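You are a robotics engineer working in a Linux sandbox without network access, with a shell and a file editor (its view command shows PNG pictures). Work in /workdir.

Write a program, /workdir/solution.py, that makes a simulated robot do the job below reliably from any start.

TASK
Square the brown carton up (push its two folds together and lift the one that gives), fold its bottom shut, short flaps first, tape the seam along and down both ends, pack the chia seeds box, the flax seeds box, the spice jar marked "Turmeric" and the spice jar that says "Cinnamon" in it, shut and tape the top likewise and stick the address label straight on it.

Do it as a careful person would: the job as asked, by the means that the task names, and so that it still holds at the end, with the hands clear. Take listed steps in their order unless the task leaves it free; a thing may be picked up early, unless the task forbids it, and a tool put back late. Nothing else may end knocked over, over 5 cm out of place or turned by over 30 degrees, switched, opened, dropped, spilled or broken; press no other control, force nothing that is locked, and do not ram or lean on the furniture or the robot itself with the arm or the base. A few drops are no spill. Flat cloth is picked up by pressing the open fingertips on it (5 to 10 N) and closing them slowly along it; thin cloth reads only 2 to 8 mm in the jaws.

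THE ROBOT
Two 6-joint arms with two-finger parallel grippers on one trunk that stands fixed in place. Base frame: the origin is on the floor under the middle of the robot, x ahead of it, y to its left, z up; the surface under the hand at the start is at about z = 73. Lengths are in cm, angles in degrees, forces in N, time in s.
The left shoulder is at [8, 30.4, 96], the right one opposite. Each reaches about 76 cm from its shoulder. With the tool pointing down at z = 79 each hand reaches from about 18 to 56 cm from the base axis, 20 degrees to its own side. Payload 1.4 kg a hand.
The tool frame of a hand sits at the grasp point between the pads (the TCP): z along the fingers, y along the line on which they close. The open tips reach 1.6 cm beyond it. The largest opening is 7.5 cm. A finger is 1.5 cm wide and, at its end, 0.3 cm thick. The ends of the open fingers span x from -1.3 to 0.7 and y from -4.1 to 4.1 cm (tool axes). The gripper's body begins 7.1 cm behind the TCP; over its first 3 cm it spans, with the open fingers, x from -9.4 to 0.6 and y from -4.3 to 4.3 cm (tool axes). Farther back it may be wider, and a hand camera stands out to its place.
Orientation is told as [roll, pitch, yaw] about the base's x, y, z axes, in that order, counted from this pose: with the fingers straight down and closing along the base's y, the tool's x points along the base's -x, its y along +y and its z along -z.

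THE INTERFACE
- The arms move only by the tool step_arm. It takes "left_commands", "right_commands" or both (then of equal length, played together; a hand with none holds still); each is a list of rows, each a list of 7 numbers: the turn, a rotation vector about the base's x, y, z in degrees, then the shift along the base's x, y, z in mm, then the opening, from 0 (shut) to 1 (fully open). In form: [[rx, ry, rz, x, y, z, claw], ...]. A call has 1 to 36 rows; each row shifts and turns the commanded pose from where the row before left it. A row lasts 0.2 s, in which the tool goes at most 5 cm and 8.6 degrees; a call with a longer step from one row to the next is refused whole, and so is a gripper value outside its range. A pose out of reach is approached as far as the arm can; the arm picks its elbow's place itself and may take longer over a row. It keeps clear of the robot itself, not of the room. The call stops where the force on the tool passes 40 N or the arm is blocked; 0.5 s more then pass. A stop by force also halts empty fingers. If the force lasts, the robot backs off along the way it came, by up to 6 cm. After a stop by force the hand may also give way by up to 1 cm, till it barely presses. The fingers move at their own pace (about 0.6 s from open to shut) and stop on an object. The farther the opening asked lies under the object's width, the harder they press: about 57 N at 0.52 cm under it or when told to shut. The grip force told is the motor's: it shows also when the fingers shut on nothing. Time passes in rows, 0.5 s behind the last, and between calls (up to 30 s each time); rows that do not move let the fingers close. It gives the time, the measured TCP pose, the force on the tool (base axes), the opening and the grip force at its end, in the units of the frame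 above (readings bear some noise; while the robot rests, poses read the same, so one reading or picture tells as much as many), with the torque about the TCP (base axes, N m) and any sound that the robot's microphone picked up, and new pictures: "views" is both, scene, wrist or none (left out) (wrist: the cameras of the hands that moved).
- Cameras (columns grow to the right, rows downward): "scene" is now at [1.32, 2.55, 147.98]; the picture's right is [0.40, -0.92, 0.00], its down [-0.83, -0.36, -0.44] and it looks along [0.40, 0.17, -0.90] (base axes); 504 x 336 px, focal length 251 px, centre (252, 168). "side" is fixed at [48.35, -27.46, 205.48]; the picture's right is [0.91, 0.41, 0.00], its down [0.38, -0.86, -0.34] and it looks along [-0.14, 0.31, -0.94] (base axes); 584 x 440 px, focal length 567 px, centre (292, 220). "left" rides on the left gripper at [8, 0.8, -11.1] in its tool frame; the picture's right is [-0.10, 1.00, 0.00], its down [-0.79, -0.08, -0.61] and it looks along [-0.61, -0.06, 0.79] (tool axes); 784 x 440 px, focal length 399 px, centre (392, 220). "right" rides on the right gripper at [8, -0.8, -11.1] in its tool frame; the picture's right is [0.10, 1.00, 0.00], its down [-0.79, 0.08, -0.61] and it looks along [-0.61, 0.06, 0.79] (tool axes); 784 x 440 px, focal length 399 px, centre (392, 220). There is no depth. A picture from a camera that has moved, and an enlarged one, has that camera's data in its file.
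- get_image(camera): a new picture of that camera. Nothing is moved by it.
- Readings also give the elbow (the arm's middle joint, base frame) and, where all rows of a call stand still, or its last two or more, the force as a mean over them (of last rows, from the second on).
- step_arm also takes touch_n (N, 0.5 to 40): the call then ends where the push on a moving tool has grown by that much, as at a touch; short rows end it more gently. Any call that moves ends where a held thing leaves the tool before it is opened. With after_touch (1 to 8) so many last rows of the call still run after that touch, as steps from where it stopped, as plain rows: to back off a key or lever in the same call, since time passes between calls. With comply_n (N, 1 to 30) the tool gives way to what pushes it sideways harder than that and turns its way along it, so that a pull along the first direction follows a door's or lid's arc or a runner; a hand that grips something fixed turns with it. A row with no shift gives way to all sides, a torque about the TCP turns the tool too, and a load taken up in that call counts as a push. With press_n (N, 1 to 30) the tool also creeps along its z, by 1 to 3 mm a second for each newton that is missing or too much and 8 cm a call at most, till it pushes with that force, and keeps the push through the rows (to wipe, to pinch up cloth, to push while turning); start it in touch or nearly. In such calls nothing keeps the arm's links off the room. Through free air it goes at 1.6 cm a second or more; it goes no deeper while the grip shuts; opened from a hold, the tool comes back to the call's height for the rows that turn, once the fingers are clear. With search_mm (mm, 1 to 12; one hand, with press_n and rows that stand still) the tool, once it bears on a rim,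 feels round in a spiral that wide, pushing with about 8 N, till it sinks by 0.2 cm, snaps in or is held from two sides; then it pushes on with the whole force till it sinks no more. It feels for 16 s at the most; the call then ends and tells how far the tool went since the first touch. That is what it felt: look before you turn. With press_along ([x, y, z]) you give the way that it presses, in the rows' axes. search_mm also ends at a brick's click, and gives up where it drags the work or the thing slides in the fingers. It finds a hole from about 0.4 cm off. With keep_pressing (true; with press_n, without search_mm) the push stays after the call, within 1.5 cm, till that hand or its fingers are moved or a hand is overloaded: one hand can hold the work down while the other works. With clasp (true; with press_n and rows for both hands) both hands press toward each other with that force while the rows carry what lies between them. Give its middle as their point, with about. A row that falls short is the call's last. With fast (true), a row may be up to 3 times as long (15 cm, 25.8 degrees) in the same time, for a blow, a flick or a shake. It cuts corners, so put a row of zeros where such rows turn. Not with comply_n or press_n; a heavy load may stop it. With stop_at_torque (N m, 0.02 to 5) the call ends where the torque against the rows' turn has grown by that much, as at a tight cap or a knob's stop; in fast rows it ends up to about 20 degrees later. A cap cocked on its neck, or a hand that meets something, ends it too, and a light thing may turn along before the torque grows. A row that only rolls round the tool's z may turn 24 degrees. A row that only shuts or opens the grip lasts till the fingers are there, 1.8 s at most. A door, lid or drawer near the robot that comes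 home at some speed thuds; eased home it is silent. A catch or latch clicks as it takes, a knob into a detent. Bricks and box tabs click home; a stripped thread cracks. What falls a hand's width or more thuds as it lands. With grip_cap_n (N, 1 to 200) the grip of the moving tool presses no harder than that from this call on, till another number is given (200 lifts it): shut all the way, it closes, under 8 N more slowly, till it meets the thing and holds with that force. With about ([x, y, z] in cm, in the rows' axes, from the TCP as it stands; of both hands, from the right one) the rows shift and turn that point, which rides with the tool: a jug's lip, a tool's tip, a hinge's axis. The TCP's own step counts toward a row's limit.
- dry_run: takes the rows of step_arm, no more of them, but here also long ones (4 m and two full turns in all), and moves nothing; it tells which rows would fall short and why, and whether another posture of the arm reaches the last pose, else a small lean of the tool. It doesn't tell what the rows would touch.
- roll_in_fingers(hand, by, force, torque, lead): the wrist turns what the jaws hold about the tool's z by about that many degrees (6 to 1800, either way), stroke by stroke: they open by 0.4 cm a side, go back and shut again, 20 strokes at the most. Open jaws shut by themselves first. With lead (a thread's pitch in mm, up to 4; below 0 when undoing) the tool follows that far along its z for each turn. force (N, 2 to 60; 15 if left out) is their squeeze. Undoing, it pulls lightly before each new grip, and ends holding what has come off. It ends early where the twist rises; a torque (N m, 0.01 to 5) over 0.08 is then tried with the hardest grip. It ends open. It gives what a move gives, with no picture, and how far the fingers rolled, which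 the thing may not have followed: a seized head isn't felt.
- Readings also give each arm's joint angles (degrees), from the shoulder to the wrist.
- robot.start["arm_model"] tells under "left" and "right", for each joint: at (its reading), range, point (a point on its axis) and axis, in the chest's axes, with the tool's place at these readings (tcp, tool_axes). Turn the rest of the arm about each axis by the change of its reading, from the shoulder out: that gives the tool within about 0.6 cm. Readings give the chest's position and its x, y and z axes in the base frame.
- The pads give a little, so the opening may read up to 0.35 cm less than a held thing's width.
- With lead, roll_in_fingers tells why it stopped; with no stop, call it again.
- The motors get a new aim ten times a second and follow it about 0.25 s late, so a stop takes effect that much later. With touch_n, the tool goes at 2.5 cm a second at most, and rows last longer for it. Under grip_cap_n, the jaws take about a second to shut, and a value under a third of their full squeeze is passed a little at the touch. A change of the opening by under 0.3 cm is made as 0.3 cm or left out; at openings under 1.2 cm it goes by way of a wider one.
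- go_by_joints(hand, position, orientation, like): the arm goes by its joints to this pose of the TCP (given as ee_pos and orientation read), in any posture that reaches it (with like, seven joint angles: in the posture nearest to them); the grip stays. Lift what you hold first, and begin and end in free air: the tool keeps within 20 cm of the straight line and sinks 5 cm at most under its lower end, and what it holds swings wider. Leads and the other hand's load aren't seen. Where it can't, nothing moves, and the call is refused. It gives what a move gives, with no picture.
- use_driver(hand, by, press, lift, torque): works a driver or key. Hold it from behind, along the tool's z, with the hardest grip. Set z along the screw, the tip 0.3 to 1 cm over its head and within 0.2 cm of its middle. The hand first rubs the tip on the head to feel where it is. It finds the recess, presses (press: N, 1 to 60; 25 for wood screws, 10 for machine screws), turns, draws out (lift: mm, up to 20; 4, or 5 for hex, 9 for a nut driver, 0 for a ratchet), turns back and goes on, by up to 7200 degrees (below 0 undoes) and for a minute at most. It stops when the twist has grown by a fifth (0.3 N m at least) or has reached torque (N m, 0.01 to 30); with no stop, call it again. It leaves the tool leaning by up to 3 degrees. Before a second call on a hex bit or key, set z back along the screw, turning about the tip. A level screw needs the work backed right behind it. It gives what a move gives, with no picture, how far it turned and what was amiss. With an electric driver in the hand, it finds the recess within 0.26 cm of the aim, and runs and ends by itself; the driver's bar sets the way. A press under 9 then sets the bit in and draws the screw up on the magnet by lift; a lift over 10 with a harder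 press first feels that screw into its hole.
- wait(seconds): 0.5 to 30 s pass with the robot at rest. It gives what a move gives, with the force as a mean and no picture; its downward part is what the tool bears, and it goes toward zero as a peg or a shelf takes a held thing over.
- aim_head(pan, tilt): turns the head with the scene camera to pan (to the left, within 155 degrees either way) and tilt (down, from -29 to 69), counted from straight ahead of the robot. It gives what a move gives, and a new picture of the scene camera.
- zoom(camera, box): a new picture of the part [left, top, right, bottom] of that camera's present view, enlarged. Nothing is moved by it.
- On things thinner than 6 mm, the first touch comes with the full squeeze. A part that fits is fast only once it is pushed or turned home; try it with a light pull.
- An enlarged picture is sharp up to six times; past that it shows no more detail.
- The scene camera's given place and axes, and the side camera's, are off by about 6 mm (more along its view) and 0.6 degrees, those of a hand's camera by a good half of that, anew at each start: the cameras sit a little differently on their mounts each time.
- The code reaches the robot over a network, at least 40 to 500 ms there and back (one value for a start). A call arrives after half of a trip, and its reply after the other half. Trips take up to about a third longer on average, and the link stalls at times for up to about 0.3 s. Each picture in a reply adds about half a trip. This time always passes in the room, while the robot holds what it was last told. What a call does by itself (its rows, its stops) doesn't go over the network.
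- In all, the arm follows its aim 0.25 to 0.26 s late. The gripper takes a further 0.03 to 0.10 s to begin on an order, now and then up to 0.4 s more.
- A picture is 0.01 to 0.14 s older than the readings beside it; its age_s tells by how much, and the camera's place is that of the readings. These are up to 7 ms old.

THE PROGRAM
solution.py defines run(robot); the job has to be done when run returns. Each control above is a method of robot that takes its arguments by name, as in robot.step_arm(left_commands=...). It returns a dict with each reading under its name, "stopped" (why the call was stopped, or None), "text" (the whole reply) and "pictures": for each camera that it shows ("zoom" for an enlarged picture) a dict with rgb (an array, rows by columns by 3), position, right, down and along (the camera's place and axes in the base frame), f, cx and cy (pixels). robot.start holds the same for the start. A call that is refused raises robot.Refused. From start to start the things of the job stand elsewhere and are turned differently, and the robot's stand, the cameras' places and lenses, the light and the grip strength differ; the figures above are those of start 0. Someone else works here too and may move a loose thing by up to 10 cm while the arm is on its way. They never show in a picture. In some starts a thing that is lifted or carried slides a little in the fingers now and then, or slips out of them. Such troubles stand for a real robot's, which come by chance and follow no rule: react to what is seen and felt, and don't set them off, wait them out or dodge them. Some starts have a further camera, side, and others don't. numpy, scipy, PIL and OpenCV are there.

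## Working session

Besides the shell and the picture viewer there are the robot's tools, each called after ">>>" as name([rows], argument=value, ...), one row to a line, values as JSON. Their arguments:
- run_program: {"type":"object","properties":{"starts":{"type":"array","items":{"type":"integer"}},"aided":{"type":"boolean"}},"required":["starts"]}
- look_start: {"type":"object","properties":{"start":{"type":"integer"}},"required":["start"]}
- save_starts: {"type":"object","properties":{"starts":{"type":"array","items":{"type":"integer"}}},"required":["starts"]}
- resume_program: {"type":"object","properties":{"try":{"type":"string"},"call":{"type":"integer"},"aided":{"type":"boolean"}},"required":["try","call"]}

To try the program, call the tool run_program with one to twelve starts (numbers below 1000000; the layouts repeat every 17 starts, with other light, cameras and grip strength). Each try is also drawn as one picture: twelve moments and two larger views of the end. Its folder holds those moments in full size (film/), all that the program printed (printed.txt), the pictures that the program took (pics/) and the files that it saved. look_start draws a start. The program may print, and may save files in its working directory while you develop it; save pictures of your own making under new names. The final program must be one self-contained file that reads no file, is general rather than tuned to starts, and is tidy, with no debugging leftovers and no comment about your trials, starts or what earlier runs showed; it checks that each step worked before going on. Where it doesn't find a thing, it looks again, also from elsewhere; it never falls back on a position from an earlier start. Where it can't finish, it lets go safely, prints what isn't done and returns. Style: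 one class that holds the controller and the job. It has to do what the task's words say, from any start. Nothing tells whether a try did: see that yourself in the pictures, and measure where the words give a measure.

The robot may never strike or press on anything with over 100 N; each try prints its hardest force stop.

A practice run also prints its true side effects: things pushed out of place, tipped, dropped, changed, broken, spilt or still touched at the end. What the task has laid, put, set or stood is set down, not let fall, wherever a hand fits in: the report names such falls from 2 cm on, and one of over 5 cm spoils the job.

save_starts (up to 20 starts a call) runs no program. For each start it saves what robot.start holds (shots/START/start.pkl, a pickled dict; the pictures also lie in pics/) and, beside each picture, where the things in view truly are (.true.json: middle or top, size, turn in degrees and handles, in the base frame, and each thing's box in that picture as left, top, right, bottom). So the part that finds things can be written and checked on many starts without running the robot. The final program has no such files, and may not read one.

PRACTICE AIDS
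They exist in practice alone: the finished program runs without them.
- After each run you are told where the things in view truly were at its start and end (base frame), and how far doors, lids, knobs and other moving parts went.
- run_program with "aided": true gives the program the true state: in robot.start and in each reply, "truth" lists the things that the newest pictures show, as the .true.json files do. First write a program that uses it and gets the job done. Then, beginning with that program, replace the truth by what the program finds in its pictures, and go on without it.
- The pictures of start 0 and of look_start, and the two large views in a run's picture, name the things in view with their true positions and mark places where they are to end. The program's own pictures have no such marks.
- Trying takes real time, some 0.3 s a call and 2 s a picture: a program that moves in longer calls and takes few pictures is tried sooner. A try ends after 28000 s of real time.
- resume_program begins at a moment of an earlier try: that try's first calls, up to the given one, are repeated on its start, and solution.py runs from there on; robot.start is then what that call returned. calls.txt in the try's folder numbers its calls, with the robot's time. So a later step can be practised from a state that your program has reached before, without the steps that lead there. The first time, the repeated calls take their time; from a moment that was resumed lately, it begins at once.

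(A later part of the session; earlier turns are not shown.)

View /workdir/view/a.png

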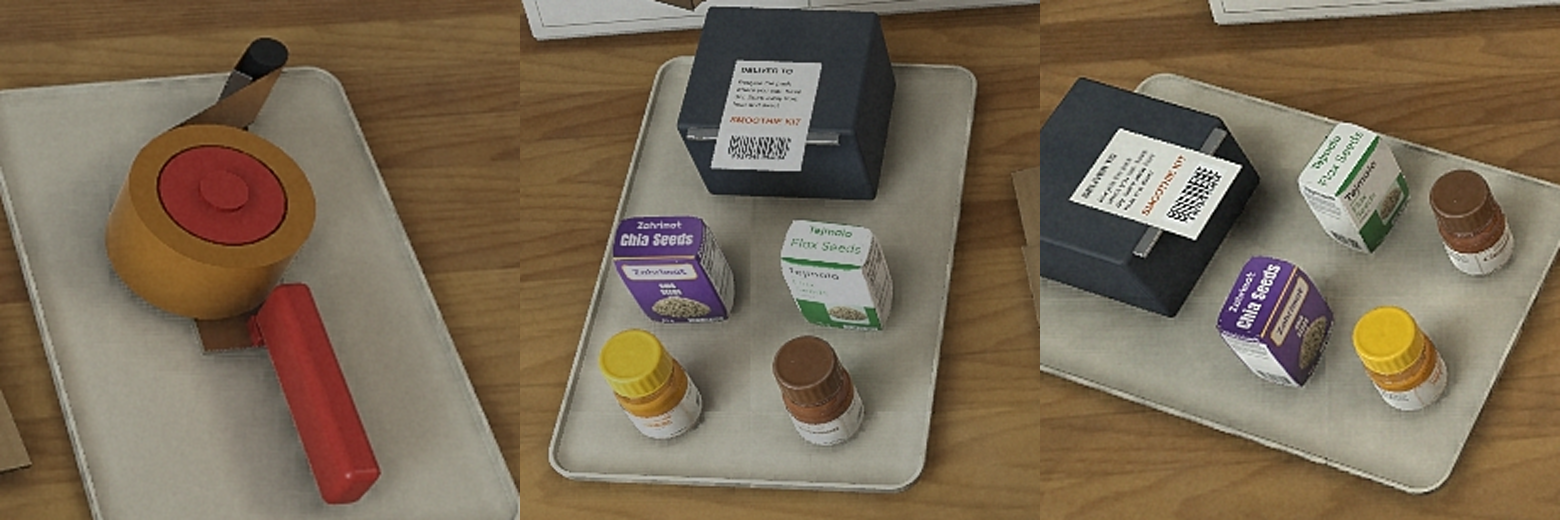

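```bash
cd /workdir && cat >> src/b_models.py <<'EOF'
def drum(frame, radius, low, high):
    """A cylinder round a frame's z as a model to fit."""
    edges = np.concatenate([ring_edges(frame, z * Z, radius) for z in (low, high)])
    half = .97 * radius * np.array([cos(22.5), sin(22.5)])
    return edges, [box(frame @ turn(Z, angle), (*-half, low), (*half, high)) for angle in (0, 45, 90, 135)]


def joined(*models):
    return np.concatenate([edges for edges, _ in models]), [solid for _, solids in models for solid in solids]


EOF
cat > /tmp/t6.py <<'EOF'
import sys; sys.path.insert(0,'/workdir')
from S import *
V={}
for s in range(14):
    o=latest(s,'overview'); T=truth(s); im=top_view(o,table_grid((18,-75),(75,55),.4,73.8)); w=np.nanpercentile(im[...,1],30); ref=np.nanmedian(im[im[...,1]<w+.1],0)
    c=T['brown carton'][0]; v,q=fit_model([o],lambda v:outline(carton_panels(lying_carton(*v,2)).values()),(*c['centre'][:2],c['yaw']),(1,1,2)); d=np.r_[v[:2]-c['centre'][:2],0]
    def at(P,r): return np.nanmedian((top_view(o,table_grid(P[:2]+d[:2]-r,P[:2]+d[:2]+r,.2,P[2]))-ref).reshape(-1,3),0)
    for k,z,r in (('chia seeds box',80.9,1.2),('flax seeds box',80.9,1.2),('address label',81,2),('brown carton',74,3)): V.setdefault(k,[]).append(at(np.r_[T[k][0]['centre'][:2],z],r))
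    J=sorted((at(np.r_[t['centre'][:2],80.8],.6) for t in T['spice jar']),key=lambda a:a[0]); V.setdefault('brown',[]).append(J[0]); V.setdefault('yellow',[]).append(J[1])
    L=T['address label'][0]; V.setdefault('feeder',[]).append(at(apply(standing(*L['centre'][:2],L['yaw'],81),(0,7,0)),.7)); V.setdefault('tray',[]).append(at(apply(standing(*L['centre'][:2],L['yaw'],73.5),(0,-15,0)),.5)); V.setdefault('ref',[]).append(ref)
for k,v in V.items(): v=np.array(v); print(k,'min',v.min(0),'med',np.median(v,0),'max',v.max(0))
def gun(v):
    F=standing(*v[:3],76.4); p=v[3:]
    return joined(drum(F@shift((2.5,.7,0)),p[0],-p[1],p[1]),(ring_edges(F,np.array([2.5,.7,p[1]]),p[2]),[]),outline([box(F,(p[3],-2-p[5],-p[6]),(p[4],-2+p[5],p[6]))]),drum(F@shift((p[7],p[8],0)),p[9],-p[10],p[10]))
ims=[]
for s,g in ((0,(32.9,-42.2,1)),(3,(48.7,-49.9,1)),(12,(42.8,-46.7,3)),(13,(49.1,-44.5,4)),(5,(39.3,-48,-3))):
    b=Dev(Still(s)); b.__dict__.update(fetch(f'/tmp/cal{s}.pkl')); o=latest(s,'overview'); P=[seen_from(o,camera_pose(o)@b.head_error)]
    for w in latest(s,'views'):
        h=w['hand']; a=inverse(h,w['read'])[0]; F=b.pose_at(h,a+b.joint_error(h,a,b.errors[h]))@b.mount_error[h]; c,r=hand_balls(7.5)
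        p=dict(seen_from(w,F@np.linalg.inv(w['read'])@camera_pose(w)),balls=(apply(F,c),r*1.2+.5)); u=project(p,(g[0],g[1],77))
        if 0<u[0]<784 and 0<u[1]<440 and a[1]>-30: P.append(p)
    v=np.r_[g,5.5,2.5,3.8,-15.3,-3.3,1.1,1.5,14.3,-5.2,1.05,2.7]
    v,q=fit_model(P,gun,v,[1,1,2]+[.3]*11); v,q=fit_model(P,gun,v,[.3,.3,1]+[.3]*11,(.18,.08,.06)); print(s,len(P),v[:3]-g,v[3:],round(q,2))
    if s==12: ims=[draw(p,gun,v) for p in P[:3]]
sheet([cv2.resize(i,None,fx=450/max(i.shape),fy=450/max(i.shape)) for i in ims],3)
EOF
python3 /tmp/t6.py
```

```text
chia seeds box min [-0.03  0.81 -0.44] med [ 0.24  0.85 -0.35] max [ 0.51  0.92 -0.25]
flax seeds box min [ 0.49  0.64 -0.07] med [ 0.77  0.7  -0.05] max [ 0.83  0.72 -0.03]
address label min [ 0.61  0.63 -0.09] med [ 0.78  0.69 -0.07] max [ 0.9   0.72 -0.06]
brown carton min [ 0.03  0.04 -0.03] med [ 0.11  0.19 -0.02] max [ 0.35  0.21 -0.01]
brown min [-0.39 -0.13 -0.09] med [-0.26  0.05 -0.07] max [-0.05  0.14 -0.06]
yellow min [ 0.04 -0.97  0.38] med [ 0.22 -0.87  0.52] max [ 0.32 -0.53  0.56]
feeder min [-0.54  0.81 -0.09] med [-0.35  0.84 -0.08] max [-0.22  0.88 -0.07]
tray min [ 0.36  0.55 -0.08] med [ 0.54  0.57 -0.05] max [ 0.68  0.68 -0.03]
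ref min [ 4.29 -0.83  0.06] med [ 4.56 -0.71  0.08] max [ 4.77 -0.64  0.1 ]
0 10 [ 0.9   0.28 -0.31] [  5.42   2.4    3.82 -15.41  -3.51   0.99   1.38  14.21  -5.28   1.05   2.69] 0.63
3 9 [2.65 0.23 0.15] [  5.46   2.45   3.86 -15.31  -3.61   0.89   1.53  13.86  -5.35   0.94   2.52] 0.58
12 9 [1.81 0.33 0.24] [  5.4    2.43   3.85 -15.42  -3.54   0.99   1.39  14.43  -5.16   0.89   2.67] 0.57Traceback (most recent call last):
  File "/tmp/t6.py", line 24, in <module>
    if s==12: ims=[draw(p,gun,v) for p in P[:3]]
                   ~~~~^^^^^^^^^
  File "/workdir/S.py", line 36, in draw
    m=crop*pic['f']/80; lo=np.maximum(uv.min(0)-m,0).astype(int); hi=(uv.max(0)+m).astype(int)
                                      ~~~~~~^^^
    return umr_minimum(a, axis, None, out, keepdims, initial, where)
ValueError: zero-size array to reduction operation minimum which has no identity
```

View /workdir/view/a.png

```text
The path /workdir/view/a.png does not exist. Please provide a valid path.
```

```bash
cd /workdir && ls -la . src dev tools exp && cat build && wc -l src/*
```

```text
.:
total 124
drwxr-xr-x 12 agent agent  4096 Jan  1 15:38 .
drwxr-xr-x 22 root  root   4096 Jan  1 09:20 ..
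-rw-r--r--  1 agent agent  2404 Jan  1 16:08 S.py
drwxr-xr-x  2 agent agent  4096 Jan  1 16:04 __pycache__
-rwxr-xr-x  1 agent agent   588 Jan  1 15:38 build
drwxr-xr-x  2 agent agent  4096 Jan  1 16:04 dev
drwxr-xr-x  2 agent agent  4096 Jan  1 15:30 exp
-rwxr-xr-x  1 agent agent   223 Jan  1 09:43 last
-rw-r--r--  1 agent agent 12706 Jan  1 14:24 lib.py
-rwxr-xr-x  1 agent agent   514 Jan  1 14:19 mk
drwxr-xr-x  2 agent agent  4096 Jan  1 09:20 pics
drwxr-xr-x 65 agent agent  4096 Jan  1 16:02 runs
drwxr-xr-x 19 agent agent  4096 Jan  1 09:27 shots
-rw-r--r--  1 agent agent 32633 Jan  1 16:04 solution.py
drwxr-xr-x  2 agent agent  4096 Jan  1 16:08 src
drwxr-xr-x  3 agent agent  4096 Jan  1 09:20 start0
drwxr-xr-x  2 agent agent  4096 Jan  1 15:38 tools
drwxr-xr-x  2 agent agent  4096 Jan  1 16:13 view

dev:
total 16
drwxr-xr-x  2 agent agent 4096 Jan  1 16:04 .
drwxr-xr-x 12 agent agent 4096 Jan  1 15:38 ..
-rw-r--r--  1 agent agent  424 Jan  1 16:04 cap.py
-rw-r--r--  1 agent agent 2881 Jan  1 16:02 wrap.py

exp:
total 112
drwxr-xr-x  2 agent agent 4096 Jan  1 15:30 .
drwxr-xr-x 12 agent agent 4096 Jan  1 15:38 ..
-rw-r--r--  1 agent agent  972 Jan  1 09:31 e1.py
-rw-r--r--  1 agent agent 1456 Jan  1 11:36 e10.py
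-rw-r--r--  1 agent agent 1444 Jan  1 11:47 e11.py
-rw-r--r--  1 agent agent 1594 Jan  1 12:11 e12.py
-rw-r--r--  1 agent agent 1234 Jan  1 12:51 e13.py
-rw-r--r--  1 agent agent 1529 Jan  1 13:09 e14.py
-rw-r--r--  1 agent agent 1279 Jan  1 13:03 e15.py
-rw-r--r--  1 agent agent 1755 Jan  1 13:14 e16.py
-rw-r--r--  1 agent agent 2552 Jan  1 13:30 e17.py
-rw-r--r--  1 agent agent  832 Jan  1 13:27 e18.py
-rw-r--r--  1 agent agent 2706 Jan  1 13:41 e19.py
-rw-r--r--  1 agent agent 1019 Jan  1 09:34 e2.py
-rw-r--r--  1 agent agent 1061 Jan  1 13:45 e20.py
-rw-r--r--  1 agent agent 1088 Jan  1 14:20 e21.py
-rw-r--r--  1 agent agent 2450 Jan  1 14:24 e22.py
-rw-r--r--  1 agent agent  998 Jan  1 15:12 e23.py
-rw-r--r--  1 agent agent  914 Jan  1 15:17 e24.py
-rw-r--r--  1 agent agent 1111 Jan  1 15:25 e25.py
-rw-r--r--  1 agent agent  933 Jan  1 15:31 e26.py
-rw-r--r--  1 agent agent 1436 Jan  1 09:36 e3.py
-rw-r--r--  1 agent agent 1254 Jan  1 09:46 e4.py
-rw-r--r--  1 agent agent  618 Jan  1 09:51 e5.py
-rw-r--r--  1 agent agent 1540 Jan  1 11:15 e6.py
-rw-r--r--  1 agent agent  683 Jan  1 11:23 e7.py
-rw-r--r--  1 agent agent 1669 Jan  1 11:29 e8.py
-rw-r--r--  1 agent agent 1633 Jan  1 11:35 e9.py

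src:
total 64
drwxr-xr-x  2 agent agent  4096 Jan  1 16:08 .
drwxr-xr-x 12 agent agent  4096 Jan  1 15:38 ..
-rw-r--r--  1 agent agent 10096 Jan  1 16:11 a_geometry.py
-rw-r--r--  1 agent agent  2590 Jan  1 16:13 b_models.py
-rw-r--r--  1 agent agent 10327 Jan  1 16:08 b_vision.py
-rw-r--r--  1 agent agent 14577 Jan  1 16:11 c_control.py
-rw-r--r--  1 agent agent  3320 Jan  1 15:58 d_capture.py
-rw-r--r--  1 agent agent  4539 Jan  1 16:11 e_calibrate.py

tools:
total 60
drwxr-xr-x  2 agent agent 4096 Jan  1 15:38 .
drwxr-xr-x 12 agent agent 4096 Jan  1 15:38 ..
-rw-r--r--  1 agent agent  715 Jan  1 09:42 c3.py
-rw-r--r--  1 agent agent 3992 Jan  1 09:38 cal1.py
-rw-r--r--  1 agent agent 3150 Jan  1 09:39 cal2.py
-rw-r--r--  1 agent agent 3431 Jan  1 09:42 cal3.py
-rw-r--r--  1 agent agent  909 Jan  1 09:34 g1.py
-rw-r--r--  1 agent agent  934 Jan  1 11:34 gs.py
-rw-r--r--  1 agent agent  765 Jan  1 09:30 kin0.py
-rw-r--r--  1 agent agent 1735 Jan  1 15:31 mock.py
-rw-r--r--  1 agent agent 1660 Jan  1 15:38 mock2.py
-rw-r--r--  1 agent agent  768 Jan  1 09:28 mont.py
-rw-r--r--  1 agent agent 1254 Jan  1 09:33 ortho.py
-rw-r--r--  1 agent agent  531 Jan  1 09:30 t1.py
-rw-r--r--  1 agent agent  609 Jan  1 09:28 tab.py
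#!/usr/bin/env python3
"""build [dev/x.py [state.pkl]]: concatenates src/ (+ dev wrapper, test file, embedded state) into solution.py"""
import sys,glob,py_compile,base64,os
os.chdir('/workdir')
s=''.join(open(f).read() for f in sorted(glob.glob('src/[a-y]_*.py')))
if len(sys.argv)>1:
    st=base64.b64encode(open(sys.argv[2],'rb').read()).decode() if len(sys.argv)>2 else None
    s+='\n\nSTATE='+repr(st)+'\n'+open('dev/wrap.py').read()+'\n'+open(sys.argv[1]).read()
else: s+=open('src/z_run.py').read()
open('solution.py','w').write(s); py_compile.compile('solution.py',doraise=True)
  249 src/a_geometry.py
   56 src/b_models.py
  189 src/b_vision.py
  262 src/c_control.py
   51 src/d_capture.py
   70 src/e_calibrate.py
  877 total
```

```bash
cd /workdir && cat src/a_geometry.py src/b_models.py
```

```text
"""Squares up a flat carton, tapes its bottom, packs it, tapes its top and labels it.

Lengths are in cm, angles in degrees and forces in N. Poses are 4 x 4 matrices in the base frame.
"""
import copy
import itertools
import math

import cv2
import numpy as np
from scipy.optimize import least_squares
from scipy.spatial.transform import Rotation

X, Y, Z = np.eye(3)
SIDE = {'left': 1, 'right': -1}
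OTHER = {'left': 'right', 'right': 'left'}
TABLE = 73.0

# ---------------------------------------------------------------- the arms

LOWER = np.array([-148., -88, 2, -88, 2, -118])
UPPER = np.array([173., 118, 175, 88, 178, 118])
STIFFNESS = np.array([80., 80, 80, 10, 10, 10]) * 100 * math.pi / 180  # N cm per degree
DOWN = np.diag([-1., 1, -1])
FULL_OPENING = 7.5
TIP = 1.6  # from the TCP to the fingers' ends

# Balls that fill a finger (x, z, radius; the tip first) and the rest of a hand (x, y, z, radius).
FINGER_BALLS = np.array([
    (-.55, 1.45, .15), (.45, 1.45, .15), (-1.6, .3, .3), (.3, .3, .35), (-2.6, -.9, .45), (.1, -.9, .5),
    (-3.7, -2.1, .6), (-.2, -2.3, .8), (-4.9, -3.4, .8), (-.7, -4.2, 1.3), (-6.6, -5.1, 1.), (-.8, -5.8, 1.4),
    (-8.4, -6.2, 1.1), (-3.4, -4.8, 1.4), (-5.3, -5.7, 1.4)])
HAND_BALLS = np.array(
    [(x, y, -7.4, 1.3) for x in (-8.1, -5.6, -3.2, -.7) for y in (-3, 0, 3)]
    + [(-4.4, 0, -11, 3.), (-4.4, 0, -14, 3.), (-8, 0, -10, 1.6)]
    + [(x, 0, -12.3, .6) for x in (0, 2, 4, 6)] + [(8.6, 0, -12, 1.9)])


class Trouble(Exception):
    """A step did not work out."""


def unit(v):
    v = np.asarray(v, float)
    return v / np.linalg.norm(v, axis=-1, keepdims=True)


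def sin(angle):
    return np.sin(np.radians(angle))


def cos(angle):
    return np.cos(np.radians(angle))


def wrap(angle, period=360):
    return (angle + period / 2) % period - period / 2


def pose(rotation=np.eye(3), position=(0, 0, 0)):
    rotation, position = np.asarray(rotation, float), np.asarray(position, float)
    result = np.zeros(np.broadcast_shapes(rotation.shape[:-2], position.shape[:-1]) + (4, 4))
    result[..., :3, :3], result[..., :3, 3], result[..., 3, 3] = rotation, position, 1
    return result


def shift(offset):
    return pose(position=offset)


def spin(vector):
    """The rotation matrices of rotation vectors."""
    vector = np.asarray(vector, float)
    return Rotation.from_rotvec(vector.reshape(-1, 3), degrees=True).as_matrix().reshape(vector.shape + (3,))


def turn(axis, angle, about=(0, 0, 0)):
    rotation = spin(np.multiply.outer(angle, axis))
    return pose(rotation, about - rotation @ np.asarray(about, float))


def standing(x, y, yaw, z=TABLE):
    return shift(np.stack(np.broadcast_arrays(x, y, z), -1)) @ turn(Z, yaw)


def yaw_of(frame):
    return np.degrees(np.arctan2(frame[..., 1, 0], frame[..., 0, 0]))


def apply(frame, points):
    """Points (n, 3) or one point, taken from a frame (or many) to its parent."""
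    points = np.asarray(points, float)
    if points.ndim == 1:
        return frame[..., :3, :3] @ points + frame[..., :3, 3]
    return points @ np.swapaxes(frame[..., :3, :3], -1, -2) + frame[..., None, :3, 3]


def between(first, second):
    """The rotation vectors that turn the first poses into the second."""
    change = second[..., :3, :3] @ np.swapaxes(first[..., :3, :3], -1, -2)
    return Rotation.from_matrix(change.reshape(-1, 3, 3)).as_rotvec(degrees=True).reshape(change.shape[:-1])


def tool(along, camera_side, tip):
    """The pose of a hand whose fingers point along a direction and end at a point."""
    z = unit(along)
    y = unit(np.cross(z, camera_side))
    return pose(np.stack(np.broadcast_arrays(np.cross(y, z), y, z), -1), tip - TIP * z)


def grid(*ranges):
    """All combinations of the values, as one array for each range."""
    return [values.ravel() for values in np.meshgrid(*ranges, indexing='ij')]


def forward(hand, angles):
    """The tool's pose, and a point on each joint's axis and the axis itself."""
    side = SIDE[hand]
    q1, q2, q3, q4, q5, q6 = np.moveaxis(np.asarray(angles, float), -1, 0)[..., None]
    out = cos(q1) * X - side * sin(q1) * Y
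    across = np.cross(Z, out)

    def pitched(angle):
        return cos(angle) * out + sin(angle) * Z

    base = np.array([6, 30 * side, 96]) + 0 * out
    shoulder = base + 2 * out
    elbow = shoulder + 26.4 * pitched(90 - q2)
    wrist = elbow + 24.5 * pitched(90 - q2 - q3) + 6 * pitched(180 - q2 - q3)
    link, up = pitched(90 - q2 - q3 - q4), pitched(180 - q2 - q3 - q4)
    swivel = wrist + 7.4 * link
    z = sin(q5) * link - side * cos(q5) * across
    x = -cos(q6) * up + side * sin(q6) * np.cross(z, up)
    frame = pose(np.stack([x, np.cross(z, x), z], -1), swivel + 16.63 * z + 4.4 * x)
    points = np.stack([base, shoulder, elbow, wrist, swivel, swivel], -2)
    axes = np.stack([-side * Z + 0 * out, across, across, across, side * up, -side * z], -2)
    return frame, points, axes


def inverse(hand, frame):
    """Joint angles for tool poses, and by how many cm the arm could still stretch."""
    side = SIDE[hand]
    x, z = frame[..., :3, 0], frame[..., :3, 2]
    swivel = frame[..., :3, 3] - 16.63 * z - 4.4 * x - (6, 30 * side, 96)
    out = unit(swivel * (1, 1, 0))
    across = np.cross(Z, out)
    sideways = (z * across).sum(-1)
    link = unit(z - across * sideways[..., None] + 1e-9 * out)
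    wrist = swivel - 7.4 * link
    radius, height = (wrist * out).sum(-1) - 2, wrist[..., 2]
    span, forearm = np.hypot(radius, height), math.hypot(24.5, 6)
    upper = np.arctan2(height, radius) + np.arccos(np.clip((26.4**2 + span**2 - forearm**2) / (52.8 * span), -1, 1))
    lower = np.arctan2(height - 26.4 * np.sin(upper), radius - 26.4 * np.cos(upper)) - math.atan2(6, 24.5)
    under = np.cross(across, link)
    angles = np.degrees(np.stack([
        -side * np.arctan2(out[..., 1], out[..., 0]), math.pi / 2 - upper, upper - lower,
        lower - np.arctan2(link[..., 2], (link * out).sum(-1)),
        math.pi / 2 + side * np.arcsin(np.clip(sideways, -1, 1)),
        -side * np.arctan2((x * np.cross(z, under)).sum(-1), (x * under).sum(-1))], -1))
    angles[..., 3] = wrap(angles[..., 3])
    return angles, 26.4 + forearm - span


def joint_torques(hand, angles, wrench):
    """The joints' torques (N cm) for a force and a torque about the TCP."""
    frame, points, axes = forward(hand, angles)
    lever = frame[..., None, :3, 3] - points
    return (axes * (np.cross(lever, wrench[..., None, :3]) + wrench[..., None, 3:])).sum(-1)


def own_weight(hand, angles):
    """The torques (N m) of the arm's weight on its joints."""
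    frame, points, axes = forward(hand, angles)
    centres = np.stack([points[..., 1:3, :].mean(-2), points[..., 2:4, :].mean(-2), points[..., 3:5, :].mean(-2),
                        apply(frame, (-3.5, 0, -10))], -2)
    borne = np.array([[0, 0, 0, 0], [1, 1, 1, 1], [0, 1, 1, 1], [0, 0, 1, 1], [0, 0, 0, 1], [0, 0, 0, 1]])
    lever = (borne * (.144, .096, .07, .085))[..., None] * (centres[..., None, :, :] - points[..., None, :])
    return (axes * np.cross(lever.sum(-2), -Z)).sum(-1)


def hand_balls(opening):
    """Centres, in the tool's frame, and radii of balls that fill a hand, the fingertips first."""
    balls = np.vstack([[(x, side * (opening / 2 + r), z, r) for x, z, r in FINGER_BALLS for side in (1, -1)], HAND_BALLS])
    return balls[:, :3], balls[:, 3]


def arm_balls(hand, angles, opening, load):
    """Centres and radii of balls that fill an arm: fingertips first, then hand, load and links."""
    frame, points, axes = forward(hand, angles)
    local = np.vstack([np.column_stack(hand_balls(opening)), load])
    shoulder, elbow, wrist, swivel = (points[..., k, :] for k in (1, 2, 3, 4))
    crook = elbow + unit(np.cross(wrist - elbow, axes[..., 1, :]) + .245 * (wrist - elbow)) * 5
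    links = [swivel, swivel + 5 * SIDE[hand] * axes[..., 4, :]]
    links += [wrist + (crook - wrist) * t for t in (0, .2, .4, .6, .8, 1)]
    links += [elbow + (shoulder - elbow) * t for t in (0, .25, .5, .75, 1)]
    radii = [3.6, 4, 4.2, 4.2, 4.2, 4.2, 4.4, 4.8, 5.5, 4.6, 4.6, 4.8, 6.5]
    return np.concatenate([apply(frame, local[:, :3]), np.stack(links, -2)], -2), np.r_[local[:, 3], radii]


def box(frame, low, high):
    """A box as (pose of its centre, half sizes)."""
    low, high = np.asarray(low, float), np.asarray(high, float)
    return frame @ shift((low + high) / 2), abs(high - low) / 2


def box_distance(points, solid):
    frame, half = solid
    beyond = abs((points - frame[:3, 3]) @ frame[:3, :3]) - half
    return np.linalg.norm(np.maximum(beyond, 0), axis=-1) + np.minimum(beyond.max(-1), 0)


def corners(solid):
    return apply(solid[0], np.array(list(itertools.product((-1, 1), repeat=3))) * solid[1])


# ---------------------------------------------------------------- pictures

def project(picture, points):
    """Column and row at which points show, counted from the first pixel's centre."""
    offset = np.asarray(points, float) - picture['position']
    depth = offset @ picture['along']
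    return np.stack([picture['cx'] - .5 + picture['f'] * (offset @ picture['right']) / depth,
                     picture['cy'] - .5 + picture['f'] * (offset @ picture['down']) / depth], -1)


def rays(picture, pixels):
    pixels = (np.asarray(pixels, float) + .5 - (picture['cx'], picture['cy'])) / picture['f']
    return picture['along'] + pixels[..., :1] * picture['right'] + pixels[..., 1:] * picture['down']


def on_level(picture, pixels, height):
    """The points at a height that show at these pixels."""
    ray = rays(picture, pixels)
    return picture['position'] + ray * ((height - picture['position'][2]) / ray[..., 2])[..., None]


def camera_pose(picture):
    return pose(np.stack([picture['right'], picture['down'], picture['along']], -1), picture['position'])


def seen_from(picture, frame):
    return dict(picture, right=frame[:3, 0], down=frame[:3, 1], along=frame[:3, 2], position=frame[:3, 3])


def sample(image, pixels):
    pixels = pixels.astype(np.float32)
    return cv2.remap(image, pixels[..., 0], pixels[..., 1], cv2.INTER_LINEAR)


# ---------------------------------------------------------------- the carton

# Inner measures of the carton; its frame has x along the long walls and z along the tube.
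LENGTH, WIDTH, HEIGHT, BOARD, FLAP = 18., 13., 9.6, .35, 6.5
NEAR, RIGHT, FAR, LEFT = range(4)


def wall_frames(carton):
    """A frame in the middle of each wall's inner face, with x along the wall and y pointing inwards."""
    lean = WIDTH * np.array([cos(carton['skew']), sin(carton['skew']), 0])
    first, second = np.array([(-LENGTH / 2, -WIDTH / 2, 0), (LENGTH / 2, -WIDTH / 2, 0)])
    middles = (first + second) / 2, second + lean / 2, (first + second) / 2 + lean, first + lean / 2
    headings = 0, carton['skew'], 180, carton['skew'] + 180
    return [carton['frame'] @ shift(middle) @ turn(Z, heading) for middle, heading in zip(middles, headings)]


def flap_frame(carton, wall, angle, end=1):
    """A frame in the middle of a flap's crease, with z along the flap and y off its inner face."""
    crease = HEIGHT / 2 - BOARD * (wall % 2)
    return wall_frames(carton)[wall] @ turn(Y, 90 - 90 * end) @ shift(crease * Z) @ turn(X, -np.asarray(angle))


def carton_panels(carton):
    panels = {}
    for wall, frame in enumerate(wall_frames(carton)):
        half, crease = (WIDTH if wall % 2 else LENGTH) / 2, HEIGHT / 2 - BOARD * (wall % 2)
        panels['wall', wall] = box(frame, (-half, -BOARD, -crease), (half, 0, crease))
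        for name, end in (('upper', 1), ('lower', -1)):
            panels[name, wall] = box(flap_frame(carton, wall, carton[name][wall], end),
                                     (.2 - half, -BOARD, 0), (half - .2, 0, FLAP))
    return panels


def lying_carton(x, y, yaw, skew):
    """The carton on its front wall, whose middle is at x, y."""
    frame = standing(x, y, yaw, TABLE + BOARD + WIDTH / 2) @ turn(X, 90)
    return {'frame': frame, 'skew': skew, 'upper': np.zeros(4), 'lower': np.zeros(4)}


def outline(solids):
    """Boxes as a model to fit: their edges and themselves."""
    solids = list(solids)
    return np.concatenate([box_edges(solid) for solid in solids]), solids


def drum(frame, radius, low, high):
    """A cylinder round a frame's z as a model to fit."""
    edges = np.concatenate([ring_edges(frame, z * Z, radius) for z in (low, high)])
    half = .97 * radius * np.array([cos(22.5), sin(22.5)])
    return edges, [box(frame @ turn(Z, angle), (*-half, low), (*half, high)) for angle in (0, 45, 90, 135)]


def joined(*models):
    return np.concatenate([edges for edges, _ in models]), [solid for _, solids in models for solid in solids]
```

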